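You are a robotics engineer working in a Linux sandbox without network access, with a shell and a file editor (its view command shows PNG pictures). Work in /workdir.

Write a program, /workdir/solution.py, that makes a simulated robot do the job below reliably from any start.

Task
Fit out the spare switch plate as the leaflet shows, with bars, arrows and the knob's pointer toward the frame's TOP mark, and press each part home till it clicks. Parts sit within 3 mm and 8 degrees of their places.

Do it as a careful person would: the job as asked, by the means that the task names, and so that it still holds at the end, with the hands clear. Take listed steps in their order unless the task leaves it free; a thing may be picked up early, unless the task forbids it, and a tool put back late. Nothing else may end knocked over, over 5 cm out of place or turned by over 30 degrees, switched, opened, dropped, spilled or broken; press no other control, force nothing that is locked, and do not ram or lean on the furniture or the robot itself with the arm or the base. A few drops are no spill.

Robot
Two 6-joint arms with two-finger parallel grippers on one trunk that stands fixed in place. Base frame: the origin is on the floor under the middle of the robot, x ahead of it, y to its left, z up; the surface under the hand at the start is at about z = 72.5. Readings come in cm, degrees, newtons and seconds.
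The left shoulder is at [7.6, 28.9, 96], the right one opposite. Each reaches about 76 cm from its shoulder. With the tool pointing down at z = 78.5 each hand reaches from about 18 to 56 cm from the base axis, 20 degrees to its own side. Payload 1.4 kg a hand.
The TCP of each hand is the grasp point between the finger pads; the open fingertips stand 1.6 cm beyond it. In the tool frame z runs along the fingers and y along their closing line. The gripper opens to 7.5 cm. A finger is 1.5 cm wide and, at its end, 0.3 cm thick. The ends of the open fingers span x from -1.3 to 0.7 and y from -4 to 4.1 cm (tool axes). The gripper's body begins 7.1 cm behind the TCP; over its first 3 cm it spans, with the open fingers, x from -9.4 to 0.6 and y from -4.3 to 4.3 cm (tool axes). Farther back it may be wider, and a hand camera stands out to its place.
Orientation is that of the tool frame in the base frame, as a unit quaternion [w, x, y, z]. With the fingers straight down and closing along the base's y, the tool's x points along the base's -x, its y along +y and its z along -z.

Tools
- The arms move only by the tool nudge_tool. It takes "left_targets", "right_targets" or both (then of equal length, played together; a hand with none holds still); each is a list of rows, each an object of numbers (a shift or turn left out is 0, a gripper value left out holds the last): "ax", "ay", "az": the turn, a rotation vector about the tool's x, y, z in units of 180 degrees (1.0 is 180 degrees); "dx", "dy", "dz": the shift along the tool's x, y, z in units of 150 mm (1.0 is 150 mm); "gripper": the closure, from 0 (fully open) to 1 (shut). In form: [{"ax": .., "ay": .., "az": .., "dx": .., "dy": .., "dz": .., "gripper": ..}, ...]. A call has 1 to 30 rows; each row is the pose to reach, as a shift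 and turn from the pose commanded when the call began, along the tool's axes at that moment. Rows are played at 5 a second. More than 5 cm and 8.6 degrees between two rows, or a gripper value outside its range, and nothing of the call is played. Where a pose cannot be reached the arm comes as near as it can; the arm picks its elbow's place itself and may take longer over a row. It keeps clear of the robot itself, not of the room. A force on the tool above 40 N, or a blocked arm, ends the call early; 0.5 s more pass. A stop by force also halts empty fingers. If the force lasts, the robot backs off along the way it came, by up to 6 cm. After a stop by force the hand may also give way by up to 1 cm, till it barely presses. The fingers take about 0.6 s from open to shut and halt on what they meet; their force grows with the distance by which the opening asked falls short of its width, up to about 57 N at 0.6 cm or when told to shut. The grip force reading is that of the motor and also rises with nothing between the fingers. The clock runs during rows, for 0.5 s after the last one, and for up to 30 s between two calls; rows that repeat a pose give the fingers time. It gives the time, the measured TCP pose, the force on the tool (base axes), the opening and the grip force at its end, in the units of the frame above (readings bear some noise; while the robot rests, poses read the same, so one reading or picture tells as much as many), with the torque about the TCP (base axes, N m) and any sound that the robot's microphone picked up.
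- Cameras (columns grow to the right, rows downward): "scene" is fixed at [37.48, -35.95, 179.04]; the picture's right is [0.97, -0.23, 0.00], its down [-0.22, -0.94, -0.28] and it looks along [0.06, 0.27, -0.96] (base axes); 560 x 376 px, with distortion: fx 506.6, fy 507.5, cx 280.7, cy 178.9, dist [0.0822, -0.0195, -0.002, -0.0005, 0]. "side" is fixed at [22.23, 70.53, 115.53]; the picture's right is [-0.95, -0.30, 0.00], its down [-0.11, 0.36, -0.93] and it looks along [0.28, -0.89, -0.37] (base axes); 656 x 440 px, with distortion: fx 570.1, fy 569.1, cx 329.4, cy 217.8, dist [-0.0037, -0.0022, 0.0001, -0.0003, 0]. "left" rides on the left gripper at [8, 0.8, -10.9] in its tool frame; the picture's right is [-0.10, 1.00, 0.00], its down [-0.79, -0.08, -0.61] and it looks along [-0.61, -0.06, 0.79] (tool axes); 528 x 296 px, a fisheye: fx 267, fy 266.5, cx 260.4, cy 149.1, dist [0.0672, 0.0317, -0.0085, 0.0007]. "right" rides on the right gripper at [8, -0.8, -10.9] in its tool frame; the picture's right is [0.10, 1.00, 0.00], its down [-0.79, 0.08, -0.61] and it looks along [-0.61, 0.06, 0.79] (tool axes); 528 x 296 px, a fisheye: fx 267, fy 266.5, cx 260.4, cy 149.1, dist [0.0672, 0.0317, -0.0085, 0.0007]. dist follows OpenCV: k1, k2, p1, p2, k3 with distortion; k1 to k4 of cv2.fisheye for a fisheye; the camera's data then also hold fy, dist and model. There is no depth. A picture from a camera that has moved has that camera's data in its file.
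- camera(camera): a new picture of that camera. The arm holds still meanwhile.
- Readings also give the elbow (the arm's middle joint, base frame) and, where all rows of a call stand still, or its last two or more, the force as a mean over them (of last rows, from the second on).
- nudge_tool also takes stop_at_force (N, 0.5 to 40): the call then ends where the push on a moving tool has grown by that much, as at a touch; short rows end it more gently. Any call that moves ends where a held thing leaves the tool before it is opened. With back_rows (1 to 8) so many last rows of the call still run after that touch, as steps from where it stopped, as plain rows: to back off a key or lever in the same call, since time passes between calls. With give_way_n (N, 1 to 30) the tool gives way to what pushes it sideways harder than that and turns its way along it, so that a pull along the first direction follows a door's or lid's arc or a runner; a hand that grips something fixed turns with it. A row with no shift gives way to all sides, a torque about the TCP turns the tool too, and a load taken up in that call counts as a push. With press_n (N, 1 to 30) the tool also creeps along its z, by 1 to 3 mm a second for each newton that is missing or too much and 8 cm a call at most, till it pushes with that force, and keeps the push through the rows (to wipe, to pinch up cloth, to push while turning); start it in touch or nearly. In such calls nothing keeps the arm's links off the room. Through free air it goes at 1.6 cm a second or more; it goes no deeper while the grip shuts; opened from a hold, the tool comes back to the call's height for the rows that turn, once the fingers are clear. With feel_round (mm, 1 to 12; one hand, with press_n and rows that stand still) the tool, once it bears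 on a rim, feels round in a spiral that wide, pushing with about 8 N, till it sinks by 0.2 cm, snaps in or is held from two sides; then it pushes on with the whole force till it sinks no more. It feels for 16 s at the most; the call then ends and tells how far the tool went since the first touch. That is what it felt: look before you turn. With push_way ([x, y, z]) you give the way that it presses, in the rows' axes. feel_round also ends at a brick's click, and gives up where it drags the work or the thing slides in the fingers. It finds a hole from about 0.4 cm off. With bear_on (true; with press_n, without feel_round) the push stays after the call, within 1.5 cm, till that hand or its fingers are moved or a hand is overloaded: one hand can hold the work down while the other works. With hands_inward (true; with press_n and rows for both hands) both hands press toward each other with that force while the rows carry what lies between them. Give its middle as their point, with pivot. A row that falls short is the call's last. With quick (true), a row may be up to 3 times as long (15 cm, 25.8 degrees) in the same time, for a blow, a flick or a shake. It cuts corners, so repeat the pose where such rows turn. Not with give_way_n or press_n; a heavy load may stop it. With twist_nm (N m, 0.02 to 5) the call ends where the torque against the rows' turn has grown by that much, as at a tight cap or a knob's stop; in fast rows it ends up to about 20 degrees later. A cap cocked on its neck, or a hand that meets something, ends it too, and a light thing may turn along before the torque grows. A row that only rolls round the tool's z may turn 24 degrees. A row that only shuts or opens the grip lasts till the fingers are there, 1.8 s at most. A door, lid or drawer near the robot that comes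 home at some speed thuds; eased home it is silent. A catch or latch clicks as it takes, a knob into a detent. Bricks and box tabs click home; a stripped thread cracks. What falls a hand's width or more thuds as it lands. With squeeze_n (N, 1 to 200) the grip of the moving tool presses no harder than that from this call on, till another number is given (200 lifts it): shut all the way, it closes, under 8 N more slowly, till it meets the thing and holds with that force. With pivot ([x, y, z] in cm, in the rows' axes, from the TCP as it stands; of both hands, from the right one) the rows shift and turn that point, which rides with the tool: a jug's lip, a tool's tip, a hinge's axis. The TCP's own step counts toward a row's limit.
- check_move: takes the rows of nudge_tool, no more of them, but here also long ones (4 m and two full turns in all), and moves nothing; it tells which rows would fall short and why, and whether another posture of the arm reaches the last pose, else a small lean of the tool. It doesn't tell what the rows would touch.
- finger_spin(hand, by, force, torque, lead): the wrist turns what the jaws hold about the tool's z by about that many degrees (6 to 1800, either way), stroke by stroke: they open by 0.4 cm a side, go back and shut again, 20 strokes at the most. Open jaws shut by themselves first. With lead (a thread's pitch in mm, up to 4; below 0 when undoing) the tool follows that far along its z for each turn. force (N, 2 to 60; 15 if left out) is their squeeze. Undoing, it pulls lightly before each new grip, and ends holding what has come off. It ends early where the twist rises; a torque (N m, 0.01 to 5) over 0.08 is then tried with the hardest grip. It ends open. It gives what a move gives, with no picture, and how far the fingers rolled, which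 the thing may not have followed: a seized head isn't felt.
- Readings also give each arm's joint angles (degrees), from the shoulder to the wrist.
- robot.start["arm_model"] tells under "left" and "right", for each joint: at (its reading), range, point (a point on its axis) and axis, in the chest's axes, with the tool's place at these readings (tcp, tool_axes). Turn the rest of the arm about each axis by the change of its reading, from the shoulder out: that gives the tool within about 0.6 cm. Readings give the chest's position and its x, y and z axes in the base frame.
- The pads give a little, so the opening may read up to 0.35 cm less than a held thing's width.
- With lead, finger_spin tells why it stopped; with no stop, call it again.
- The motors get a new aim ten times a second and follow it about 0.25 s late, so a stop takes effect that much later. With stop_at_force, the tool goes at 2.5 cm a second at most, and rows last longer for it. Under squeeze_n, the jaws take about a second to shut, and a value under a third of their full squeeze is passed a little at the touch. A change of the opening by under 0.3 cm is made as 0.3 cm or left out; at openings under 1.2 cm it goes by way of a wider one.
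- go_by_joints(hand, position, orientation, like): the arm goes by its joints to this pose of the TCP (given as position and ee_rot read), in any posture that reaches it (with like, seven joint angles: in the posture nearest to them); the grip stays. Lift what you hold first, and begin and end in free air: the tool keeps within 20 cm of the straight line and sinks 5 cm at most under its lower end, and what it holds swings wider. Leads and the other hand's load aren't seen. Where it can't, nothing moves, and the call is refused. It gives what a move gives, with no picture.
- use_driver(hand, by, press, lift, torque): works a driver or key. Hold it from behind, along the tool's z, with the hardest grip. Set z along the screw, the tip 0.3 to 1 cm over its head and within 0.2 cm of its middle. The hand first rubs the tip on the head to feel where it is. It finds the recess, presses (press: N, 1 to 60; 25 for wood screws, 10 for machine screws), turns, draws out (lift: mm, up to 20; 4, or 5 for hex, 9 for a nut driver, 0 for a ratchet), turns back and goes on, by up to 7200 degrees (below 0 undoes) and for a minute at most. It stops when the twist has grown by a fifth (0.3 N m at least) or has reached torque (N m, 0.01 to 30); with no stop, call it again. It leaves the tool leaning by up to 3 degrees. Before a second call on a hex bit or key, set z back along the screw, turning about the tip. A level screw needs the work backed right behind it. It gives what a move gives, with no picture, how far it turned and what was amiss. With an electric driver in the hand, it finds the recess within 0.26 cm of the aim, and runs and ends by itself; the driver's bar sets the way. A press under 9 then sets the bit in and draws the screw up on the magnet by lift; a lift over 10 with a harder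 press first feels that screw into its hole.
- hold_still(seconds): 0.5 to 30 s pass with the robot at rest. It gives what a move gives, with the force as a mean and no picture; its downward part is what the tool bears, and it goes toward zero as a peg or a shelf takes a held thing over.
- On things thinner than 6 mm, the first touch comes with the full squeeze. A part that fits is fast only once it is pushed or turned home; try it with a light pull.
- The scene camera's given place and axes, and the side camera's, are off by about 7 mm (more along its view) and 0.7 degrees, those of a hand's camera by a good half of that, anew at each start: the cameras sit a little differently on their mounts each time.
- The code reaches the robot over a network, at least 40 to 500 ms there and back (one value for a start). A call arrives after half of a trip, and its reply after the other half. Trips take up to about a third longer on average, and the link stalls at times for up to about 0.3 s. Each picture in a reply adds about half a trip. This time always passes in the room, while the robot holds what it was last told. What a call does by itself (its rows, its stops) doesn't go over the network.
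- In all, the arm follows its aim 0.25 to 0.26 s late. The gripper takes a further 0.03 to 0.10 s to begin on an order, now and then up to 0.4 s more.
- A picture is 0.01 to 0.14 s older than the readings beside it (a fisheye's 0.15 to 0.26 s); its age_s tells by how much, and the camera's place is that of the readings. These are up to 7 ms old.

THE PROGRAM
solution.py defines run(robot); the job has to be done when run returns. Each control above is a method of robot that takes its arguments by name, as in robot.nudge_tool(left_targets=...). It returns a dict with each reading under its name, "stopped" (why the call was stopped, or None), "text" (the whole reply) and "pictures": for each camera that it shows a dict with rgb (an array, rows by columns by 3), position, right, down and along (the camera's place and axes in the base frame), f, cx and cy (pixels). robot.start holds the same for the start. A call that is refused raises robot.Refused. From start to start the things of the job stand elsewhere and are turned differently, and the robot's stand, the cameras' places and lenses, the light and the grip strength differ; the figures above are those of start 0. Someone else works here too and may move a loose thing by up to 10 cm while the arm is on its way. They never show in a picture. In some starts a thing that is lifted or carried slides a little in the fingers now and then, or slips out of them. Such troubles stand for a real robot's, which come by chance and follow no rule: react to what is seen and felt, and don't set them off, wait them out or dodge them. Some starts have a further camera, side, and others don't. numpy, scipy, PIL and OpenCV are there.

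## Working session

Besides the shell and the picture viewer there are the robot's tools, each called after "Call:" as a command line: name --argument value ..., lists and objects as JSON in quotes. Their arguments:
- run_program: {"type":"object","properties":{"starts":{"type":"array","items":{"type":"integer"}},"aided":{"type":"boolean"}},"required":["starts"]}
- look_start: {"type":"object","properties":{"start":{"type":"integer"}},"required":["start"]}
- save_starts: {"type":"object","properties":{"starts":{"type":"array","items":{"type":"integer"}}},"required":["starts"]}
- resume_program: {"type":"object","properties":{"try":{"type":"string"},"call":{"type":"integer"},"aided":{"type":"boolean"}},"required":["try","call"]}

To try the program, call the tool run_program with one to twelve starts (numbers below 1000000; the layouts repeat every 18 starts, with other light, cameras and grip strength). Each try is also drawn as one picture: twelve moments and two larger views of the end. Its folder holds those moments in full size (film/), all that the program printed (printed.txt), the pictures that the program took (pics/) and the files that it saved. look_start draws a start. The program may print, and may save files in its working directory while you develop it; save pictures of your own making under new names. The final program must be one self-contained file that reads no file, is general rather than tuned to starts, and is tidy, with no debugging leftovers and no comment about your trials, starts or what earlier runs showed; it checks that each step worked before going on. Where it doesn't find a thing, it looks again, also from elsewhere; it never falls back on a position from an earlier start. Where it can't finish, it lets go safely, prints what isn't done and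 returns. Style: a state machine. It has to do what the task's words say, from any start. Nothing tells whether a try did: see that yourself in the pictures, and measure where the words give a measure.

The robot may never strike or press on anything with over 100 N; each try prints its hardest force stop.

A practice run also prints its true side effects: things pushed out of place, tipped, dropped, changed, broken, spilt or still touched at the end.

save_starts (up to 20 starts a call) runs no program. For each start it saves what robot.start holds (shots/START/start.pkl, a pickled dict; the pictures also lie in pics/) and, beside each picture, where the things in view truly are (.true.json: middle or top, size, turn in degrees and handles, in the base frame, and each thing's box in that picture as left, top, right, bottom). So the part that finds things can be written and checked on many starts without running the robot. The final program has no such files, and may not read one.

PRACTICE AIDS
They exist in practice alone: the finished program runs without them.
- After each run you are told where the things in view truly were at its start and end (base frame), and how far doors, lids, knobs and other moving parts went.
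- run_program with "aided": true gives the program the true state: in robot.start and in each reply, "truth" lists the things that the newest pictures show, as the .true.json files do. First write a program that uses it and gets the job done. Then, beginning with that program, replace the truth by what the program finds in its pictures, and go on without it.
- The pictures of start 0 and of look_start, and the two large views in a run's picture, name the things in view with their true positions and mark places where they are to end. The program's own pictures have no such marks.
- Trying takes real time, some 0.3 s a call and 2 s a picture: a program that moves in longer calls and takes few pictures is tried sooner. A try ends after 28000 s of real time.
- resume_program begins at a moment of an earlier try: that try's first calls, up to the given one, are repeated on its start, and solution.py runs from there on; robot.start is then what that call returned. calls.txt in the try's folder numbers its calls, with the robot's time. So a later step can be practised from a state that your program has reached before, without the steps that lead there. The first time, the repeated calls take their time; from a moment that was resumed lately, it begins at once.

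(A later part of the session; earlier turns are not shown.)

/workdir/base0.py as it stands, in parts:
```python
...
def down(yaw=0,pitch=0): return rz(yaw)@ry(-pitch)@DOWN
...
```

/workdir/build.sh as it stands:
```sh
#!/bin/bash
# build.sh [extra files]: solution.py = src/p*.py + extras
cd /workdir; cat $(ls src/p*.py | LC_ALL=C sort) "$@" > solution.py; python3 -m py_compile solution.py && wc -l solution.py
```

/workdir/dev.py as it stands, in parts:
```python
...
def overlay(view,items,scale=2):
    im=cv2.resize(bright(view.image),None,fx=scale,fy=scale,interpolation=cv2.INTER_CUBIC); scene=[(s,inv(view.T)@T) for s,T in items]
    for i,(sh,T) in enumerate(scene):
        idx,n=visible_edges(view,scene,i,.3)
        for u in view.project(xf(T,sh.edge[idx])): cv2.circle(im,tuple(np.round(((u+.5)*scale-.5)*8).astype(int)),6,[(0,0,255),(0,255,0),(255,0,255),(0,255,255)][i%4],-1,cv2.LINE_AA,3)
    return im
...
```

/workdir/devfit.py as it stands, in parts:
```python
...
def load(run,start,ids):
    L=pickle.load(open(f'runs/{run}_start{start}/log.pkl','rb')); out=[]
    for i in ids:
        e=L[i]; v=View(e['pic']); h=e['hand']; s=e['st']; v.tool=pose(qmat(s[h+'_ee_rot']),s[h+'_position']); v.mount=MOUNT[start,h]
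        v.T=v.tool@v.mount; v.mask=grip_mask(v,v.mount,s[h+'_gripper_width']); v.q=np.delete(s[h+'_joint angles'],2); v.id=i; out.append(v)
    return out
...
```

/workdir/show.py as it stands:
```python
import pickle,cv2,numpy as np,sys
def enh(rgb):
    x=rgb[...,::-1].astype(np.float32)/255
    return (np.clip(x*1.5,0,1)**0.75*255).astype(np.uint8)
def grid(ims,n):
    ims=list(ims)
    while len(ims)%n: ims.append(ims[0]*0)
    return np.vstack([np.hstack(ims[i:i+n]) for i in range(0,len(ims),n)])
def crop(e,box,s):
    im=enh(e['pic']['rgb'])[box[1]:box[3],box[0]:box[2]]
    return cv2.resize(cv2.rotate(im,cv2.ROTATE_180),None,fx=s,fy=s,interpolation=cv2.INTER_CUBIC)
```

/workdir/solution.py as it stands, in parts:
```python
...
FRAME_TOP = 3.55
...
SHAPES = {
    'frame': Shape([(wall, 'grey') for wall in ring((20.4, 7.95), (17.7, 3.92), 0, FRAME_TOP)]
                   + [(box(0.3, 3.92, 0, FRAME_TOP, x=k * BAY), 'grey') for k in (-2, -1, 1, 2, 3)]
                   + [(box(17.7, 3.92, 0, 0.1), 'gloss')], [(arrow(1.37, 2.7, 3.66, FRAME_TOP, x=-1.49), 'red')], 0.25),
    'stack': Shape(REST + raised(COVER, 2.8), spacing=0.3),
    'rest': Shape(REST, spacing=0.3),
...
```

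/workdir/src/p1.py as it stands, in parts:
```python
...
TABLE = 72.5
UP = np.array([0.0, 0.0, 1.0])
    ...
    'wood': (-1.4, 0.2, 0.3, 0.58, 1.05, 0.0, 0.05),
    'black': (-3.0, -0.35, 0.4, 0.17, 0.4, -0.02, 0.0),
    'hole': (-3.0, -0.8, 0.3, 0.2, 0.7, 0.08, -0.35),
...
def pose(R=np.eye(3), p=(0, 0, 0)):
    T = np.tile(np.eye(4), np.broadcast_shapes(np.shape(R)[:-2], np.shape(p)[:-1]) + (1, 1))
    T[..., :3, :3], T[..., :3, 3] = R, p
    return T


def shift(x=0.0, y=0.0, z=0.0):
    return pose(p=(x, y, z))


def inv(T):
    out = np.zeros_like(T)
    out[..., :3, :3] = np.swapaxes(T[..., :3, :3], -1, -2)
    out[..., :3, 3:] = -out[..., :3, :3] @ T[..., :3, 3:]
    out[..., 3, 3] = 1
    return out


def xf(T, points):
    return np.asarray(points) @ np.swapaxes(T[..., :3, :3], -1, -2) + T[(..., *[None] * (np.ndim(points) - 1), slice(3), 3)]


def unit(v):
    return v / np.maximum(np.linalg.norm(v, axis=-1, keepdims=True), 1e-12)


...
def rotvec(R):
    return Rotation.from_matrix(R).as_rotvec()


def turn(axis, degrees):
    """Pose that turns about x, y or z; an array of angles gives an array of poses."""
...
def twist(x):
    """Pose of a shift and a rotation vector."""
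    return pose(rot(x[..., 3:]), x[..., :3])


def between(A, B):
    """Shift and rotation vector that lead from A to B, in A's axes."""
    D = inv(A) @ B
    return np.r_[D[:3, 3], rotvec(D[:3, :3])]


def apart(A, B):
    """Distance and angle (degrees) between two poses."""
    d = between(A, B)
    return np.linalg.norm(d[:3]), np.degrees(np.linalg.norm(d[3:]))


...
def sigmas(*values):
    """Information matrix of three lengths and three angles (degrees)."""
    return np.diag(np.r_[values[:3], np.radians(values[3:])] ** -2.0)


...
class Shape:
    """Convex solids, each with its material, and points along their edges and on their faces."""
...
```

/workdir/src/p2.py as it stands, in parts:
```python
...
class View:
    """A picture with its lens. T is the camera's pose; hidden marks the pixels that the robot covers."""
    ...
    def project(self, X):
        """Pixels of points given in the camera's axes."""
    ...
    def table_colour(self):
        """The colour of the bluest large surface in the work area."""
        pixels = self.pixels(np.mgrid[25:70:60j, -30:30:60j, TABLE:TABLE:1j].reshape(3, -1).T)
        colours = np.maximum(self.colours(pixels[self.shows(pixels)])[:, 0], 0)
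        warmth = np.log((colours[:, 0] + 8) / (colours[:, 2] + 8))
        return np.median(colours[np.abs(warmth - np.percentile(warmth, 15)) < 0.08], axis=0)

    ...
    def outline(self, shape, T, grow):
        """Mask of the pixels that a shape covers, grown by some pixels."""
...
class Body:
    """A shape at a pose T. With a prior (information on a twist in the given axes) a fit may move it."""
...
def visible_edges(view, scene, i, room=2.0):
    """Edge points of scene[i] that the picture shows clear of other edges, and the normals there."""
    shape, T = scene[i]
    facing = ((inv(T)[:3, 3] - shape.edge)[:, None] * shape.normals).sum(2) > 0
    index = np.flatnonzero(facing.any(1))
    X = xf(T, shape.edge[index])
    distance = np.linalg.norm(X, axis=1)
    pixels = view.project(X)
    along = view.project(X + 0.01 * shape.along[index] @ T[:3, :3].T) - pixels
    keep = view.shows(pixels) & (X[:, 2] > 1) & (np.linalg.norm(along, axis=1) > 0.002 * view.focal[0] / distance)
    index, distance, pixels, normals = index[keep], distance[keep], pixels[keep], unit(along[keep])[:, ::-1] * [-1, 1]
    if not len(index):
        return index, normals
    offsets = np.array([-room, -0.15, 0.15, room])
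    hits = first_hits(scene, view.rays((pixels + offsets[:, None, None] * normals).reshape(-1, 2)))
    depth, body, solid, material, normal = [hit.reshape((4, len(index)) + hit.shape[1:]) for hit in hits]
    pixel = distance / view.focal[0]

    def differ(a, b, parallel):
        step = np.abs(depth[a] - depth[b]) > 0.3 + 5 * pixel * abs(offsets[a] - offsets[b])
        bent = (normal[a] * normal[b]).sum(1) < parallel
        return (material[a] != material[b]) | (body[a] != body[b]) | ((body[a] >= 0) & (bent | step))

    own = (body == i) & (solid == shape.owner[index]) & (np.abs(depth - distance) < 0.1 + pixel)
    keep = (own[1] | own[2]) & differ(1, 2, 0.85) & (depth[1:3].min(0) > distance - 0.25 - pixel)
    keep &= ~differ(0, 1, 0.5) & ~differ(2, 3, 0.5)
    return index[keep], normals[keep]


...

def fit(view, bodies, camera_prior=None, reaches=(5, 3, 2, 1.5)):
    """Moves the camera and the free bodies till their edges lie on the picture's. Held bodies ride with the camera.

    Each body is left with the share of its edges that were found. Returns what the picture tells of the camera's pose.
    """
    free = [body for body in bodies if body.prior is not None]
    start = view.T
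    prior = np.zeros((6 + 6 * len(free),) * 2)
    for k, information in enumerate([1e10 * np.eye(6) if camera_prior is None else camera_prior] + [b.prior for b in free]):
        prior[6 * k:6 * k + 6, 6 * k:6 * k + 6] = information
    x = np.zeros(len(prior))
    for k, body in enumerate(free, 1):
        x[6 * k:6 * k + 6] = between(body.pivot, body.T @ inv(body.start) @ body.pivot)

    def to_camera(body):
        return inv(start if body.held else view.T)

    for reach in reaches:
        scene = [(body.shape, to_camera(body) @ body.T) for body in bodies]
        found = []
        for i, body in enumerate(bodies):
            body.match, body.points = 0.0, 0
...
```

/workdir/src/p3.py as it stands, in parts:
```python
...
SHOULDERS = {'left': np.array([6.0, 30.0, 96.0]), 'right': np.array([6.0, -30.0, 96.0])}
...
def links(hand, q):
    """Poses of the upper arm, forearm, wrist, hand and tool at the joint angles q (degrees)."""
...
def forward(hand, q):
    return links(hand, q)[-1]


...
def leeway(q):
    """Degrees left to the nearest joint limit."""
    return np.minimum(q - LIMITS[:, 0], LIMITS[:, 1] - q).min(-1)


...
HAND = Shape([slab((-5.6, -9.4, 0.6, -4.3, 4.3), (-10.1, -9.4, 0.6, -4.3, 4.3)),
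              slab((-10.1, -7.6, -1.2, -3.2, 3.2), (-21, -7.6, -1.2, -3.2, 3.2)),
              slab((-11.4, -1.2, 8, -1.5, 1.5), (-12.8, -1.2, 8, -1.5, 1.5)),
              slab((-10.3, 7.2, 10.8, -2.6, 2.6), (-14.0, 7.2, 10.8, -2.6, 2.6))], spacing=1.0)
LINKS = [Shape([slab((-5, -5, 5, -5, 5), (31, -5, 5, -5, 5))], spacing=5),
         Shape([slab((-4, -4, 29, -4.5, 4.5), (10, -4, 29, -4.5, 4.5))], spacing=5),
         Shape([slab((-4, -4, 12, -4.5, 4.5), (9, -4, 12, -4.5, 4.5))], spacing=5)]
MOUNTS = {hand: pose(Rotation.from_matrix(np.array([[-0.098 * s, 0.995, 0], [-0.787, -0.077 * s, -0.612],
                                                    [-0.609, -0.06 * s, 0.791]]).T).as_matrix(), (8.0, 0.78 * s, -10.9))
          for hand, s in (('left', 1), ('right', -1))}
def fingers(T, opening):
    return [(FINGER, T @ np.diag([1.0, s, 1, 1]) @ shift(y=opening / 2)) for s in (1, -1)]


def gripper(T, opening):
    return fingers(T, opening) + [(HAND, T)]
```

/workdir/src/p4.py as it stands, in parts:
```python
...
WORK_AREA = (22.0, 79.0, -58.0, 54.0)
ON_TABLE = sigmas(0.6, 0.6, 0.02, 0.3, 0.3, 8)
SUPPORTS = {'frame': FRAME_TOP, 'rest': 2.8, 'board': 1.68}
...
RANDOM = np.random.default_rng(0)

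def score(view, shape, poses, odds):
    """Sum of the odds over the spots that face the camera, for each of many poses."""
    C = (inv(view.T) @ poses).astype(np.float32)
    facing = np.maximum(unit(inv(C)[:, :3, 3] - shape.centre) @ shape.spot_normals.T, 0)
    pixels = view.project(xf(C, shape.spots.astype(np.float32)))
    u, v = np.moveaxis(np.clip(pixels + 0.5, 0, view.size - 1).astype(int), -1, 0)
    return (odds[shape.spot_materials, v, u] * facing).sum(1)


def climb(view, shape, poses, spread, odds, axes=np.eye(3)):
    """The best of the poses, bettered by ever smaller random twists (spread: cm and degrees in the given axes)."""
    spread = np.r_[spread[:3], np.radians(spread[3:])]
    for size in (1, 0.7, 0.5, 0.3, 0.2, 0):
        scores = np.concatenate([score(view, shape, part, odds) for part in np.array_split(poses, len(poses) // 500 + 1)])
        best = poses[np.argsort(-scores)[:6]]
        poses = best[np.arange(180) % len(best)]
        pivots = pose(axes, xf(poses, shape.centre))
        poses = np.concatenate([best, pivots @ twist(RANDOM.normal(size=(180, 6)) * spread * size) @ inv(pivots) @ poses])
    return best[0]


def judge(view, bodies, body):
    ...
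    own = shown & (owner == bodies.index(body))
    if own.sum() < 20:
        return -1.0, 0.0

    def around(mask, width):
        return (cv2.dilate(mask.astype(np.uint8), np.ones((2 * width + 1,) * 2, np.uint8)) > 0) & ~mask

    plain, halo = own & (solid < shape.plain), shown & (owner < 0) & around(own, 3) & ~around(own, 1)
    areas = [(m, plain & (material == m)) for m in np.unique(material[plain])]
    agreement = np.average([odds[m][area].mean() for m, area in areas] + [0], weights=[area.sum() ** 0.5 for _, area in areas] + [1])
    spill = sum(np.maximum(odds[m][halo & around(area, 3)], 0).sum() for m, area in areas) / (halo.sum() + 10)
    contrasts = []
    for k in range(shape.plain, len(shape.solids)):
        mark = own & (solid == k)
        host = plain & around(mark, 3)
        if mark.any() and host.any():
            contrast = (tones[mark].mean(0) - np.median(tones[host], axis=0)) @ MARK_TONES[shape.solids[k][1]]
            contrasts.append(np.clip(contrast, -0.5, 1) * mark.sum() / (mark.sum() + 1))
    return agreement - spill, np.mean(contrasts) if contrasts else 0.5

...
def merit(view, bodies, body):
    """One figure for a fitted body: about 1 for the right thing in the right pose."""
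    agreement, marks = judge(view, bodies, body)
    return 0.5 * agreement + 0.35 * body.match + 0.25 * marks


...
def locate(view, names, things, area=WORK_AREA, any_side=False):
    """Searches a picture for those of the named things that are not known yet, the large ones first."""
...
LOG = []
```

View /workdir/v/a.png

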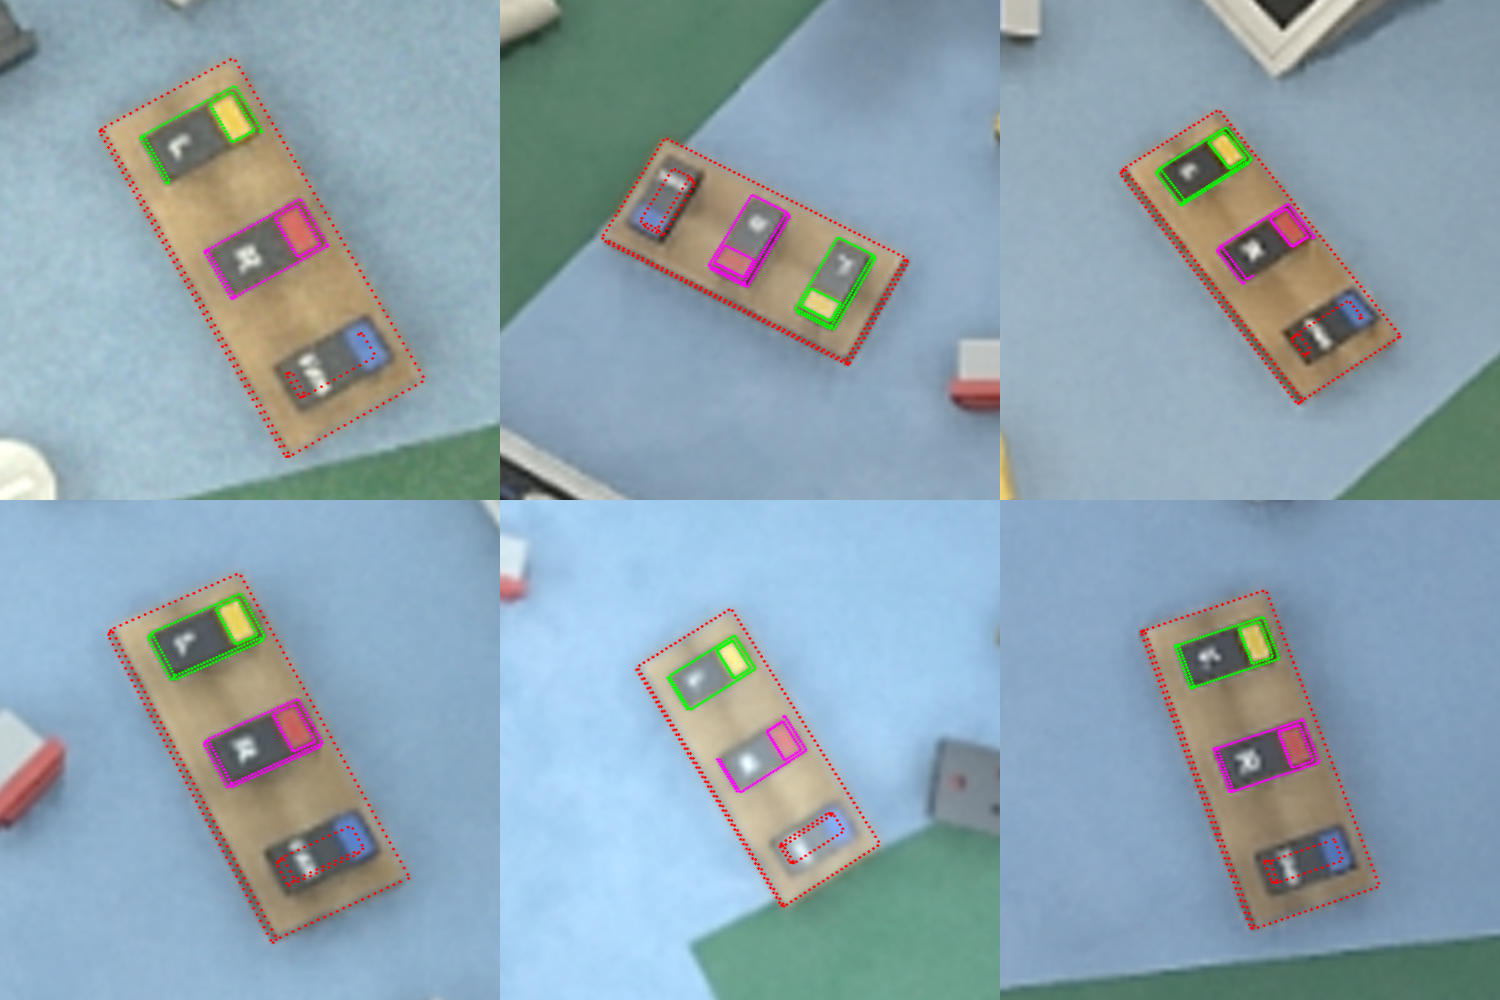

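```bash
cd /workdir; python3 - <<'EOF'
s=open('src/p4.py').read()
s=s.replace("""    areas = [(m, plain & (material == m)) for m in np.unique(material[plain])]
    agreement = np.average([odds[m][area].mean() for m, area in areas] + [0], weights=[area.sum() ** 0.5 for _, area in areas] + [1])
""","""    areas = [(m, plain & (material == m)) for m in np.unique(material[plain])]
    cores = [odds[m][area & ~around(~area, 1)] for m, area in areas]
    agreement = sum(core.sum() / (len(core) + 1) ** 0.5 for core in cores) / (1 + sum(len(core) ** 0.5 for core in cores))
""")
s=s.replace("return 0.5 * agreement + 0.35 * body.match + 0.25 * marks","return 0.4 * agreement + 0.6 * body.match ** 2 + 0.2 * marks - 0.1")
open('src/p4.py','w').write(s)
s=open('src/p1.py').read().replace("'black': (-3.0, -0.35, 0.4,","'black': (-3.0, -0.35, 0.5,"); open('src/p1.py','w').write(s)
s=open('src/p2.py').read()
s=s.replace('''    if not len(index):
        return index, normals
''','''    if not len(index) or not shape.solids:
        return index, normals
''')
open('src/p2.py','w').write(s)
s=open('src/p3.py').read()
s+='''

class FingerOutline:
    """The lines of the two fingers that a hand camera sees against the table."""
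    solids, centre, radius = [], np.zeros(3), 0
    CORNERS = np.array([[-5.04, 0.185, -3.5], [-0.54, -0.04, 1.39], [0.81, 0.04, 1.42], [0.61, 0.19, 1.78],
                        [0.52, 0.78, -1.13], [0.46, 2.36, -4.77], [0.58, 2.37, -5.21], [0.78, 2.2, -5.38]])
    STRETCHES = [(0.3, 0.97, 24), (0.15, 0.85, 6), (0.5, 0.5, 1), (0.1, 0.9, 14), (0.06, 0.94, 20), (0.25, 0.75, 4), (0.1, 0.6, 5)]

    def __init__(self, opening):
        corners = self.CORNERS + (0, opening / 2, 0)
        rows = np.array([[(a + (b - a) * t) * (1, s, 1), unit(b - a) * (1, s, 1)] for s in (1, -1)
                         for a, b, stretch in zip(corners, corners[1:], self.STRETCHES) for t in np.linspace(*stretch)])
        self.edge, self.along = rows[:, 0], rows[:, 1]
        self.normals = np.tile([UP, -UP], (len(rows), 1, 1))
'''
open('src/p3.py','w').write(s)
EOF
cat > src/p5.py <<'EOF'


# ---------------------------------------------------------------- the arms

class Rig:
    """Kalman filter on the errors of the robot, in a world that is tied to the frame.

    The robot's stand has a shift and a turn. Each arm has joint offsets, a shift of its shoulder, a twist of its
    camera, and further joint offsets that hold only near one posture.
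    """
    JOINTS, SHOULDER, MOUNT, LOCAL = np.arange(6), np.arange(6, 9), np.arange(9, 15), np.arange(15, 21)
    LOCAL_SPREAD = np.array([0.1, 0.15, 0.2, 0.25, 0.25, 0.25])
    FIRST = {'left': 3, 'right': 24}

    def __init__(self):
        arm = np.r_[0.7, 1.2, 1.5, 2.5, 2.0, 2.5, [0.3] * 3, 0.25, 0.25, 0.45, [0.008] * 3, self.LOCAL_SPREAD]
        self.x, self.P = np.zeros(45), np.diag(np.r_[1.8, 1.8, 1.0, arm, arm] ** 2)
        self.postures = {}

    def errors(self, hand, x=None):
        """Pose of the arm's base, offsets of its joints, and the camera's pose on the tool."""
        x = self.x if x is None else x
        own = x[self.FIRST[hand]:]
        base = shift(x[0], x[1]) @ turn('z', x[2]) @ pose(p=own[self.SHOULDER])
        return base, own[self.JOINTS] + own[self.LOCAL], MOUNTS[hand] @ twist(own[self.MOUNT])

    def tool(self, hand, q, x=None):
        base, offsets, _ = self.errors(hand, x)
        return base @ forward(hand, q + offsets)

    def camera(self, hand, q, x=None):
        return self.tool(hand, q, x) @ self.errors(hand, x)[2]

    def joints(self, hand, T):
        """The joint angles to ask for, to bring the tool truly to these poses."""
        base, offsets, _ = self.errors(hand)
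        return joints(hand, inv(base) @ T) - offsets

    def move_on(self, hand, q):
        """Forgets as much of the local offsets as the posture has changed."""
        kept = 0.9 * np.exp(-np.linalg.norm(q - self.postures.get(hand, q)) / 30)
        self.postures[hand], local = q, self.FIRST[hand] + self.LOCAL
        self.x[local] *= kept
        self.P[local] *= kept
        self.P[:, local] *= kept
        self.P[local, local] += (1 - kept ** 2) * self.LOCAL_SPREAD ** 2

    def expect(self, model):
        """The pose that a model of the errors gives, its Jacobian and its information."""
        T = model(self.x)
        J = np.array([between(T, model(self.x + step)) for step in 1e-4 * np.eye(len(self.x))]).T / 1e-4
        return T, J, np.linalg.inv(J @ self.P @ J.T + 1e-10 * np.eye(6))

    def learn(self, model, T, information):
        """Takes in a pose that was fitted under the model's own prior, and what the picture told of it."""
        _, J, prior = self.expect(model)
        gain = self.P @ J.T @ prior
        for _ in range(3):
            self.x = self.x + gain @ between(model(self.x), T)
        information = information @ np.linalg.inv(np.eye(6) + np.linalg.inv(sigmas(*[0.04] * 3, *[0.12] * 3)) @ information)
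        self.P = self.P - gain @ (np.linalg.inv(prior) - np.linalg.inv(prior + information)) @ gain.T


class Trouble(Exception):
    """A step did not work."""


def paced(hand, path, length, angle):
    """As few of a dense path's postures as keep each row within a length and an angle."""
    poses = forward(hand, path)
    steps = inv(poses[:-1]) @ poses[1:]
    costs = np.maximum(np.linalg.norm(steps[:, :3, 3], axis=1) / length,
                       np.degrees(np.linalg.norm(rotvec(steps[:, :3, :3]), axis=1)) / angle)
    spent = np.r_[0, np.cumsum(costs + 1e-9)]
    marks = np.linspace(0, spent[-1], int(spent[-1]) + 2)[1:]
    return np.stack([np.interp(marks, spent, joint) for joint in path.T], 1)


class Arm:
    """One arm. Poses that it takes and gives are true ones, as far as the rig knows."""
    SHAKE = np.outer(np.repeat([0.6, -0.48, 0.36, -0.26, 0.17, -0.09, 0], 2), [0.7, 1, -1, 1, 1, 1])

    def __init__(self, robot, rig, hand):
        self.robot, self.rig, self.hand = robot, rig, hand
        self.note(robot.start)
        self.aim = self.q

    def note(self, reply):
        w, x, y, z = reply[self.hand + '_ee_rot']
        self.q = joints(self.hand, pose(Rotation.from_quat([x, y, z, w]).as_matrix(), reply[self.hand + '_position']))
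        self.opening, self.reply = reply[self.hand + '_gripper_width'], reply

    @property
    def tool(self):
        return self.rig.tool(self.hand, self.q)

    @property
    def aimed(self):
        return self.rig.tool(self.hand, self.aim)

    def play(self, path, opening=None, **options):
        """Plays postures as rows. Tells whether all were played; if not, the aim is where the arm has got to."""
        for first in range(0, len(path), 30):
            part = path[first:first + 30]
            start = forward(self.hand, self.aim)
            rows = [dict(zip(('dx', 'dy', 'dz', 'ax', 'ay', 'az'), (between(start, T) / np.repeat([15, np.pi], 3)).tolist()))
                    for T in forward(self.hand, np.array(part))]
            if opening is not None:
                rows = [dict(row, gripper=float(np.clip(1 - opening / 7.5, 0, 1))) for row in rows]
            self.note(self.robot.nudge_tool(**{self.hand + '_targets': rows}, **options))
            self.aim = part[-1]
            distance, angle = apart(self.aimed, self.tool)
            if self.reply['stopped'] or distance > 2.5 or angle > 5:
                self.aim = self.q
                return False
        return True

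    def straight(self, A, B):
        """Dense postures along the straight way between two poses."""
        d = between(A, B)
        return self.rig.joints(self.hand, A @ twist(np.linspace(0, 1, 25)[:, None] * d))

    def line(self, T, step=2.0, **options):
        return self.play(paced(self.hand, self.straight(self.aimed, T), step, 5), **options)

    def settle(self, T, tolerance=0.1):
        """Goes the short way to a pose. A fading shake frees the joints from their friction there."""
        for _ in range(3):
            path = paced(self.hand, self.straight(self.aimed, T), 2.0, 5)
            self.play(np.vstack([path, path[-1] + self.SHAKE]))
            self.aim = self.q
            if apart(self.tool, T)[0] < tolerance:
                break

    def grip(self, opening, **options):
        self.play([self.aim] * 4, opening, **options)
EOF
cat > src/p6.py <<'EOF'


# ---------------------------------------------------------------- what stands where

DOWN = turn('y', 180)
PARKED = [np.array([55.0, -5, 62, 33, 0, 0]), np.array([95.0, 5, 70, 15, 0, 0])]
SEATED = sigmas(0.05, 0.05, 0.05, 0.3, 0.3, 0.5)


def lowest(bodies):
    """Height of the lowest corner of (shape, poses) pairs, for each pose."""
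    return np.min([xf(T, shape.corners)[..., 2].min(-1) for shape, T in bodies], axis=0)


def clear_of_stand(T):
    """Whether the gripper keeps away from the shelf that the robot stands on."""
    corners = xf(T, HAND.corners)
    return ((corners[..., 0] > 18) | (corners[..., 2] > 97)).all(-1)


class Bench:
    """The robot's two arms, and the poses of the things as its cameras last showed them."""

    def __init__(self, robot):
        self.robot, self.rig = robot, Rig()
        self.arms = {hand: Arm(robot, self.rig, hand) for hand in SHOULDERS}
        self.things, self.seated, self.table_colours = {}, [], {}
        self.held = None

    def obstacles(self, *but):
        return [(SHAPES[name], T) for name, T in self.things.items() if name not in but]

    # moving through free air

    def route(self, arm, q):
        """Dense postures to a posture: up, over the things by the joints, and down."""
        poses = self.rig.tool(arm.hand, np.linspace(arm.aim, q, 80))
        carried = gripper(poses, arm.opening) + ([(SHAPES[self.held[1]], poses @ self.held[2])] if self.held and self.held[0] is arm else [])
        floor = np.full(len(poses), TABLE + 1.0)
        corners = np.concatenate([xf(T, shape.corners) for shape, T in carried], axis=1)
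        needed = (floor[:, None] - corners[..., 2]).max(1)
        for shape, T in self.obstacles():
            local = np.abs(xf(inv(T), corners.reshape(-1, 3)) - shape.centre).reshape(corners.shape) - (shape.high - shape.centre)
            level = np.abs(T[2, :3]) < 0.7
            near = np.linalg.norm(np.maximum(local[..., level], 0), axis=-1) < 6
            needed = np.maximum(needed, np.where(near, lowest([(shape, np.diag([1.0, 1, -1, 1]) @ T)]) * -1 + 1.2 - corners[..., 2], 0).max(1))
        lift = np.maximum(needed, 0)
        lift = np.max(lift[None] - 0.1 * np.maximum(np.abs(np.subtract.outer(*[np.arange(len(lift))] * 2)) - 8, 0), axis=1)
        over = pose(p=lift[:, None] * UP) @ poses
        return np.vstack([arm.straight(poses[0], over[0]), self.rig.joints(arm.hand, over), arm.straight(over[-1], poses[-1])])

    def travel(self, arm, q, opening=None):
        """Takes an arm to a posture, after the other arm has made way."""
        for other in self.arms.values():
            if other is not arm and abs(other.aim[0]) < 45 or other is not arm and other.aim[0] * SHOULDERS[other.hand][1] < 0:
                self.park(other)
        self.go(arm, q, opening)

    def go(self, arm, q, opening=None):
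        path = paced(arm.hand, self.route(arm, q), 3.0, 7.5)
        if not arm.play(np.vstack([path, q, q]), opening):
            raise Trouble(f'the {arm.hand} arm was held up on its way')

    def park(self, arm, k=0):
        self.go(arm, PARKED[k] * [np.sign(SHOULDERS[arm.hand][1]), 1, 1, 1, 1, 1])

    def viewpoint(self, arm, point, distance=19.0, heading=None, steepness=60):
        """A posture from which the hand camera has a good view of a point, or None."""
        grid = np.array(list(itertools.product(range(-135, 136, 15), range(-30, 41, 10), (0, 8), distance + np.arange(0, 25, 3))))
        yaw, pitch, offset, away = grid.T
        tools = turn('z', yaw) @ turn('y', -pitch) @ DOWN
        cameras = tools @ self.rig.errors(arm.hand)[2]
        sight = (cameras @ turn('x', offset))[:, :3, 2]
        tools[:, :3, 3] = point - sight * away[:, None] - cameras[:, :3, 3]
        q = self.rig.joints(arm.hand, tools)
        cost = away + 0.15 * np.abs(np.degrees(np.arcsin(-sight[:, 2])) - steepness) + 0.01 * np.abs(q - arm.aim).sum(1)
        if heading is not None:
            cost += 0.2 * np.abs(yaw - heading)
        good = (leeway(q) > 6) & clear_of_stand(tools) & (lowest(gripper(tools, 7.5)) > max(point[2] + 2, TABLE + 4))
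        return q[good][cost[good].argmin()] if good.any() else None

    # looking

    def picture(self, camera):
        return View(self.robot.camera(camera=camera)['pictures'][camera])

    def sort_colours(self, camera, view):
        if camera not in self.table_colours:
            self.table_colours[camera] = view.table_colour()
        view.sort_colours(self.table_colours[camera])

    def scene_view(self):
        view = self.picture('scene')
        for hand, arm in self.arms.items():
            for shape, T in gripper(arm.tool, 7.5) + list(zip(LINKS, links(hand, arm.q))):
                view.hidden |= view.outline(shape, T, 8)
        self.sort_colours('scene', view)
        return view

    def hand_view(self, arm):
        """A picture of a hand camera, at the pose that the rig expects, with the gripper masked."""
        view = self.picture(arm.hand)
        self.rig.move_on(arm.hand, arm.q)
        view.T = self.rig.camera(arm.hand, arm.q)
        for shape, T in fingers(arm.tool, arm.opening):
            view.hidden |= view.outline(shape, T, 3)
        view.hidden[int(0.79 * view.size[1]):] = 1
        self.sort_colours(arm.hand, view)
        return view

    def anchors(self):
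        """The frame and what sits in it."""
        return [Body(SHAPES['frame'], self.things['frame'])] + [Body(SHAPES[name], self.things[name], SEATED) for name in self.seated]

    def refine(self, arm, view, bodies, reaches=(5, 3, 2, 1.5)):
        """Fits the hand camera and the bodies together; the rig learns from it if their edges were found."""
        model = functools.partial(self.rig.camera, arm.hand, arm.q)
        seen, (view.T, _, prior) = view.T, self.rig.expect(model)
        information = fit(view, bodies, prior, reaches, seen)
        points = sum(body.points for body in bodies)
        good = points > 30 and sum(body.match * body.points for body in bodies) > 0.5 * points
        if good:
            self.rig.learn(model, view.T, information)
        return good

    def measure_mount(self, arm):
        """Finds how the hand camera sits on the tool, from the outline of the fingers."""
        def model(x):
            return self.rig.errors(arm.hand, x)[2]

        for opening, reaches in ((7.5, (14, 10, 6, 4, 3, 2, 2)), (2.0, (7, 5, 3, 2, 2)), (4.5, (5, 3, 2, 2))):
            arm.grip(opening)
            view = self.picture(arm.hand)
            view.T, _, prior = self.rig.expect(model)
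            body = Body(FingerOutline(arm.opening), np.eye(4))
            information = fit(view, [body], prior, reaches)
            LOG.append(('mount', round(body.match, 2), between(MOUNTS[arm.hand], view.T) * [1, 1, 1, 57, 57, 57]))
            if body.match > 0.5:
                self.rig.learn(model, view.T, information)

    def sight_frame(self, arm, heading, steepness):
        """Looks at the frame, to learn the arm's errors. Tells whether it was seen."""
        frame = self.things['frame']
        self.travel(arm, self.viewpoint(arm, frame[:3, 3] + FRAME_TOP * UP, 22.0, heading, steepness), 7.5)
        view = self.hand_view(arm)
        prior = self.rig.expect(functools.partial(self.rig.camera, arm.hand, arm.q))[2]
        cameras = view.T @ twist(RANDOM.multivariate_normal(np.zeros(6), 1.5 * np.linalg.inv(prior), 3000))
        both = Shape(SHAPES['frame'].solids + [(xf(inv(frame) @ T, corners), material) for shape, T in self.obstacles('frame')
                                               for corners, material in shape.solids[:shape.plain]], spacing=9)
        view.T = view.T @ inv(frame) @ frame @ inv(view.T) @ view.T
        seen = climb(view, both, view.T @ inv(cameras) @ frame, (0.4, 0.4, 0.4, 1, 1, 1), view.odds)
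        view.T = frame @ inv(seen) @ view.T
        loose = {name: Body(SHAPES[name], T, ON_TABLE) for name, T in self.things.items() if name != 'frame'}
        bodies = self.anchors() + list(loose.values())
        good = self.refine(arm, view, bodies, (8, 6, 4, 3, 2, 1.5))
        LOG.append(('frame', good, round(bodies[0].match, 2), bodies[0].points, self.rig.x[self.rig.FIRST[arm.hand]:][:6].copy()))
        return good
EOF
python3 - <<'EOF'
s=open('/workdir/src/p2.py').read()
s=s.replace("def fit(view, bodies, camera_prior=None, reaches=(5, 3, 2, 1.5)):","def fit(view, bodies, camera_prior=None, reaches=(5, 3, 2, 1.5), guess=None):")
s=s.replace("""    x = np.zeros(len(prior))
    for k, body""","""    x = np.zeros(len(prior))
    if guess is not None:
        view.T, x[:6] = guess, between(start, guess)
    for k, body""")
open('/workdir/src/p2.py','w').write(s)
s=open('/workdir/src/p6.py').read()
s=s.replace("        view.T = view.T @ inv(frame) @ frame @ inv(view.T) @ view.T\n","")
open('/workdir/src/p6.py','w').write(s)
EOF
cat > x/rec.py <<'EOF'

import pickle, time
np.set_printoptions(precision=2,suppress=True,linewidth=200)
class Recorder:
    """dev only: keeps every call and reply"""
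    def __init__(s,robot): s.r=robot; s.start=robot.start; s.Refused=robot.Refused; s.log=[('start',{},robot.start)]
    def __getattr__(s,n):
        def call(**kw):
            r=getattr(s.r,n)(**kw); s.log.append((n,kw,r)); return r
        return call
    def save(s): pickle.dump(s.log,open('rec.pkl','wb'))
def flush():
    for l in LOG: print(*l)
    LOG.clear()
EOF
cat > x/e3.py <<'EOF'
def run(robot):
    robot=Recorder(robot)
    try:
        b=Bench(robot)
        for arm in b.arms.values(): b.measure_mount(arm); b.park(arm)
        locate(b.scene_view(),[n for n in SHAPES if 'full' not in n],b.things); print([(n,round(v,2)) for n,v in LOG[6:]]); del LOG[6:]
        for arm in b.arms.values():
            s=np.sign(SHOULDERS[arm.hand][1])
            for heading,steep in ((-20*s,60),(-80*s,50),(30*s,70),(-40*s,35)): b.sight_frame(arm,heading,steep)
        flush(); print(b.rig.x)
        views=[]
        for n,T in sorted(b.things.items(),key=lambda k:-k[1][1,3]):
            if n in('frame','rest','board'): continue
            c=xf(T,SHAPES[n].centre); arm=b.arms['left' if c[1]>0 else 'right']; b.travel(arm,b.viewpoint(arm,c),7.5); v=b.hand_view(arm); views.append((n,arm.hand,v.image.astype(np.uint8),v.T,v.hidden,arm.q))
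        pickle.dump((b.things,b.rig.x,b.rig.P,b.table_colours,views),open('views.pkl','wb'))
    finally: flush(); robot.save()
EOF
./build.sh x/rec.py x/e3.py; cat > t8.py <<'EOF'
exec(open('dev.py').read())
for k in range(2): print(forward('left',PARKED[k]).round(1))
EOF
python3 t8.py
```

```text
1073 solution.py
[[  0.   -0.8   0.6  29.5]
 [  0.    0.6   0.8  63.6]
 [ -1.    0.    0.  136.3]
 [  0.    0.    0.    1. ]]
[[ -0.   -1.   -0.1   1.6]
 [  0.   -0.1   1.   80.3]
 [ -1.    0.    0.  130. ]
 [  0.    0.    0.    1. ]]
```

```bash
cd /workdir; cat > t8.py <<'EOF'
exec(open('dev.py').read())
for q in ([55,5,95,80,0,0],[55,0,103,77,0,0],[55,-5,108,70,0,0]): print(forward('left',q).round(1)[:3],links('left',q)[1][:3,3])
EOF
python3 t8.py; sed -i 's/^PARKED = .*/PARKED = [np.array([58.0, 0, 103, 74, 0, 0]), np.array([90.0, 0, 103, 74, 0, 0])]/' src/p6.py; ./build.sh x/rec.py x/e3.py
```

```text
[[-0.6 -0.8  0.  20.4]
 [-0.8  0.6  0.  50.5]
 [-0.   0.  -1.  99.9]] [  8.467  33.523 122.3  ]
[[-0.6 -0.8 -0.  19.1]
 [-0.8  0.6 -0.  48.7]
 [ 0.   0.  -1.  98.7]] [  7.147  31.638 122.4  ]
[[-0.6 -0.8  0.1 19.5]
 [-0.8  0.6  0.1 49.2]
 [-0.1  0.  -1.  98.2]] [  5.827  29.754 122.3  ]
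1073 solution.py
```

Call:
run_program --starts '[0]' --aided true

```text
start 0: the program ran to its end; ended at 108 s after 58 calls; force stops 0; side effects: none; picture: runs/008_start0/film.png
truly, at the start (base frame, cm): socket module middle [68.8, -11.0, 74.1], turned -146.0 degrees; fan regulator middle [50.2, 25.3, 74.5], turned 58.0 degrees; blank module middle [50.5, -18.2, 73.5], turned 106.0 degrees; blue switch module middle [31.9, -9.7, 73.5], turned 118.0 degrees; blue barred rocker middle [61.3, -34.3, 74.6], turned -75.0 degrees; yellow switch module middle [59.7, -16.2, 73.5], turned -145.0 degrees; yellow barred rocker middle [58.6, -24.2, 74.6], turned -75.0 degrees; red switch module middle [37.7, -25.4, 73.5], turned -12.0 degrees; red barred rocker middle [59.9, -29.3, 74.6], turned -75.0 degrees; regulator knob middle [39.6, -0.6, 73.2], turned -130.0 degrees; socket guard middle [47.3, -36.2, 73.6], turned -168.0 degrees; plate cover middle [63.3, 7.1, 75.7], turned -81.0 degrees; cover rest middle [63.3, 7.1, 73.9], turned -81.0 degrees; cream towel middle [61.4, -58.7, 74.3], its own corners [[50.8, -63.3, 73.0], [60.0, -66.4, 73.0], [73.3, -70.0, 72.9], [52.8, -59.1, 78.2]], 32% lying open
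truly, at the end (base frame, cm): socket module middle [68.8, -11.0, 74.1], turned -146.0 degrees; fan regulator middle [50.2, 25.3, 74.5], turned 58.0 degrees; blank module middle [50.5, -18.2, 73.5], turned 106.0 degrees; blue switch module middle [34.2, -17.3, 73.5], turned 122.0 degrees; blue barred rocker middle [61.3, -34.3, 74.6], turned -75.0 degrees; yellow switch module middle [59.7, -16.2, 73.5], turned -145.0 degrees; yellow barred rocker middle [58.6, -24.2, 74.6], turned -75.0 degrees; red switch module middle [37.7, -25.4, 73.5], turned -12.0 degrees; red barred rocker middle [59.9, -29.3, 74.6], turned -75.0 degrees; regulator knob middle [39.6, -0.6, 73.2], turned -130.0 degrees; socket guard middle [47.3, -36.2, 73.6], turned -168.0 degrees; plate cover middle [63.3, 7.1, 75.7], turned -81.0 degrees; rocker board middle [59.9, -29.3, 73.5], turned -75.0 degrees; cream towel middle [61.4, -58.7, 74.3], its own corners [[50.8, -63.3, 73.0], [60.0, -66.4, 73.0], [73.3, -70.0, 72.9], [52.8, -59.1, 78.2]], 32% lying open
[('full rest', np.float64(0.92)), ('frame', np.float64(0.83)), ('full board', np.float64(0.84)), ('guard', np.float64(0.91)), ('blue switch', np.float64(0.86)), ('blue rocker', np.float64(0.8)), ('yellow switch', np.float64(0.77)), ('yellow rocker', np.float64(0.71)), ('red switch', np.float64(0.9)), ('red rocker', np.float64(0.73)), ('socket', np.float64(0.87)), ('regulator', np.float64(0.99)), ('blank', np.float64(0.7)), ('knob', np.float64(0.95))]
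mount 0.94 [-0.18 -0.14 -0.07 -0.18 -0.26 -0.03]
mount 0.88 [-0.22 -0.2  -0.05 -0.25 -0.12 -0.06]
mount 0.92 [-0.22 -0.19 -0.07 -0.3  -0.14 -0.05]
mount 0.98 [-0.33  0.03  0.08  0.13 -0.16  0.23]
mount 0.93 [-0.34 -0.03  0.1   0.1  -0.09  0.18]
mount 0.95 [-0.35 -0.01  0.11  0.08 -0.08  0.2 ]
frame True 0.53 583 [0.12 0.05 0.31 1.54 0.3  0.5 ]
frame True 0.92 613 [0.13 0.28 0.32 1.07 0.9  0.32]
frame True 0.86 568 [ 0.49  0.94 -0.71  1.18  0.9   1.6 ]
frame True 0.62 537 [-0.38  0.14  0.21  0.75  0.62 -1.2 ]
frame True 0.46 549 [ 1.19 -0.1   0.38 -1.07 -1.71 -1.56]
frame True 0.95 629 [ 0.29  1.57 -2.25 -1.18 -0.59 -4.8 ]
frame True 0.72 478 [ 0.34  1.75 -2.38 -1.32 -0.81 -4.23]
frame True 0.78 599 [ 0.2   1.77 -2.45 -1.47 -0.77 -4.88]
[-1.49  3.86 -3.25  1.04  0.41 -0.1   0.68  0.66 -2.    0.57 -0.17 -0.24 -0.18 -0.15 -0.06 -0.   -0.   -0.    0.14  0.12  0.27 -0.52 -0.19  0.23  0.2   1.77 -2.45 -1.47 -0.77 -4.88 -0.49  0.21 -0.11
 -0.3  -0.04  0.09 -0.   -0.    0.    0.03 -0.06  0.14 -0.02 -0.07 -0.16]
```

```bash
cd /workdir; cat >> dev.py <<'EOF'
class Replay:
    """hands out the recorded pictures in order; moves jump to the recorded readings"""
    def __init__(s,run): s.log=pickle.load(open(glob.glob(f'runs/{run}*/rec.pkl')[0],'rb')); s.start=s.log[0][2]; s.k=0; s.cams=[i for i,e in enumerate(s.log) if e[0]=='camera']
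    def state(s): return next(e[2] for e in s.log[s.cams[min(s.k,len(s.cams)-1)]::-1] if 'left_position' in e[2])
    def nudge_tool(s,**kw): return s.state()
    def camera(s,camera): s.k+=1; return s.log[s.cams[s.k-1]][2]
def replay_bench(run):
    r=Replay(run); b=Bench(r)
    def jump(*a,**k):
        for arm in b.arms.values(): arm.note(r.state()); arm.aim=arm.q
        return True
    b.go=jump
    for arm in b.arms.values(): arm.play=jump
    return r,b
EOF
cat > t9.py <<'EOF'
exec(open('dev.py').read())
r,b=replay_bench(sys.argv[1])
for arm in b.arms.values(): b.measure_mount(arm); b.park(arm)
locate(b.scene_view(),[n for n in SHAPES if 'full' not in n],b.things); LOG.clear(); ims=[]
old=b.refine
def refine(arm,view,bodies,reaches):
    ims.append(overlay(view,[(x.shape,x.T) for x in bodies],1)); g=old(arm,view,bodies,reaches); ims.append(overlay(view,[(x.shape,x.T) for x in bodies],1)); return g
b.refine=refine
for arm in b.arms.values():
    for k in range(4): b.sight_frame(arm,0,60)
for l in LOG: print(*l)
print(b.things['frame'][:3],b.rig.x[:3])
cv2.imwrite('v/a.png',grid(ims[:4]+ims[8:12],2))
EOF
python3 t9.py 008
```

```text
frame True 0.53 583 [0.123 0.049 0.313 1.541 0.301 0.499]
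frame True 0.92 613 [0.125 0.281 0.319 1.075 0.899 0.321]
frame True 0.86 568 [ 0.487  0.938 -0.715  1.184  0.902  1.598]
frame True 0.62 537 [-0.382  0.145  0.212  0.745  0.616 -1.197]
frame True 0.46 549 [ 1.192 -0.1    0.383 -1.072 -1.712 -1.558]
frame True 0.95 629 [ 0.289  1.572 -2.247 -1.174 -0.591 -4.8  ]
frame True 0.71 478 [ 0.354  1.753 -2.395 -1.325 -0.819 -4.194]
frame True 0.78 598 [ 0.212  1.78  -2.462 -1.476 -0.769 -4.848]
[[ 0.001  1.    -0.002 47.703]
 [-1.     0.001 -0.018  9.542]
 [-0.018  0.002  1.    72.509]] [-1.484  3.831 -3.227]
```

View /workdir/v/a.png

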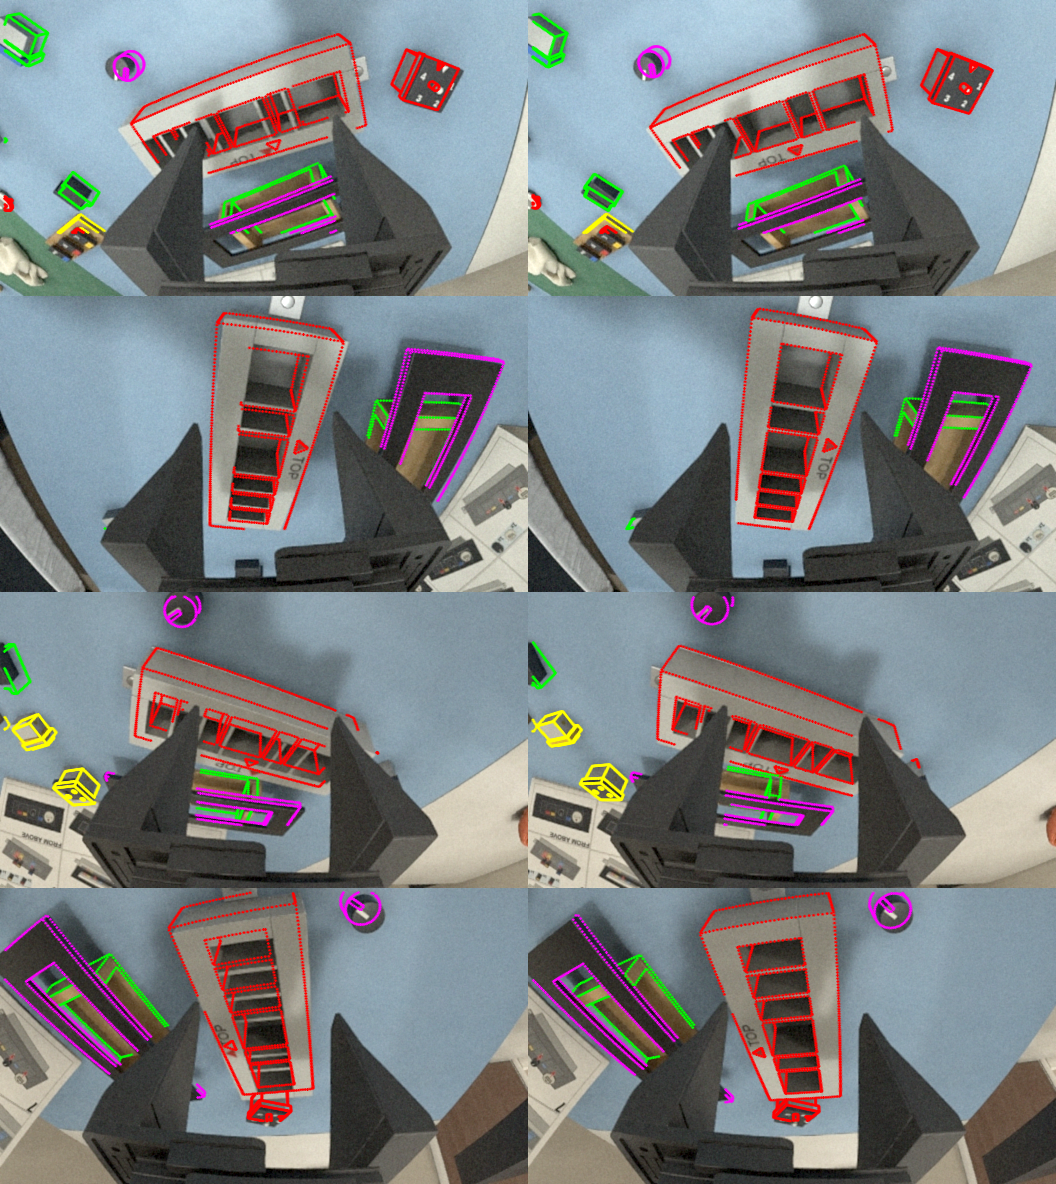

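```bash
cd /workdir; python3 - <<'EOF'
s=open('src/p4.py').read()
a=s.index("def score("); b=s.index("def climb(")
s=s[:a]+'''def score(view, shape, poses, odds):
    """Sum of the odds over the pixels that the shape covers, for each of many poses."""
    C = (inv(view.T) @ poses).astype(np.float32)
    X = xf(C, shape.spots.astype(np.float32))
    facing = np.maximum(inv(C)[:, :3, 3] @ shape.spot_normals.T - (shape.spots * shape.spot_normals).sum(1), 0)
    u, v = np.moveaxis(np.clip(view.project(X) + 0.5, 0, view.size - 1).astype(int), -1, 0)
    return (odds[shape.spot_materials, v, u] * facing * np.einsum('knc,knc->kn', X, X) ** -1.5).sum(1)


'''+s[b:]
s=s.replace("ON_TABLE = sigmas(0.6, 0.6, 0.02, 0.3, 0.3, 8)","ON_TABLE = sigmas(0.6, 0.6, 0.003, 0.02, 0.02, 8)")
open('src/p4.py','w').write(s)
s=open('src/p6.py').read()
s=s.replace('''        view = self.picture('scene')
''','''        view = self.picture('scene')
        view.T = view.T @ self.scene_error
''').replace("        self.held = None\n","        self.held, self.scene_error = None, np.eye(4)\n")
s=s.replace('''    def hand_view(self''','''    def level_scene(self, view):
        """Corrects the scene camera's pose by the things that lie flat in its picture."""
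        given = view.T
        bodies = {name: Body(SHAPES[name], T, ON_TABLE) for name, T in self.things.items()}
        fit(view, list(bodies.values()), sigmas(0.5, 0.5, 1.0, 0.5, 0.5, 0.5), (2.5, 2, 1.5, 1.5))
        self.scene_error = self.scene_error @ inv(given) @ view.T
        self.things.update({name: body.T for name, body in bodies.items()})

    def hand_view(self''')
s=s.replace("ON_TABLE) for name, T in self.things.items() if name != 'frame'}","ON_TABLE) for name, T in self.things.items() if name != 'frame'}")
open('src/p6.py','w').write(s)
for f in('t9.py','x/e3.py'):
    s=open(f).read().replace("locate(b.scene_view(),[n for n in SHAPES if 'full' not in n],b.things);","v=b.scene_view(); locate(v,[n for n in SHAPES if 'full' not in n],b.things); b.level_scene(v);"); open(f,'w').write(s)
EOF
python3 t9.py 008
```

```text
frame True 0.84 581 [ 0.136  0.37   0.43   0.303 -0.291  0.635]
frame True 0.92 613 [0.18  0.424 0.492 0.028 0.218 0.56 ]
frame True 0.86 562 [ 0.306  0.342  0.701 -0.14   0.019  1.124]
frame True 0.82 537 [ 0.371 -0.048  0.695  0.243  0.051  1.252]
frame True 0.68 514 [ 1.14   0.335  0.393 -1.554 -2.176 -0.111]
frame True 0.94 633 [ 0.475  1.872 -2.748 -0.88  -1.521 -2.854]
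frame True 0.71 476 [ 0.208  1.66  -2.245 -1.172 -1.423 -3.261]
frame True 0.88 596 [ 0.156  1.625 -2.196 -1.259 -1.348 -3.543]
[[ 0.002  1.    -0.    47.652]
 [-1.     0.002 -0.     9.353]
 [-0.     0.     1.    72.5  ]] [-1.292  2.295 -1.528]
```

```bash
cd /workdir; cat >> t9.py <<'EOF'
EOF
python3 - <<'EOF'
s=open('/workdir/t9.py').read()
s=s.replace("ims.append(overlay(view,[(x.shape,x.T) for x in bodies],1)); g=old(arm,view,bodies,reaches); ims.append(overlay(view,[(x.shape,x.T) for x in bodies],1)); return g","g=old(arm,view,bodies,reaches); ims.append(overlay(view,[(x.shape,x.T) for x in bodies],2)[:460,100:900]); return g")
s=s.replace("grid(ims[:4]+ims[8:12],2)","grid([ims[k] for k in (0,3,4,6)],2)")
open('/workdir/t9.py','w').write(s)
EOF
python3 t9.py 008 >/dev/null
```

```text
(no output)
```

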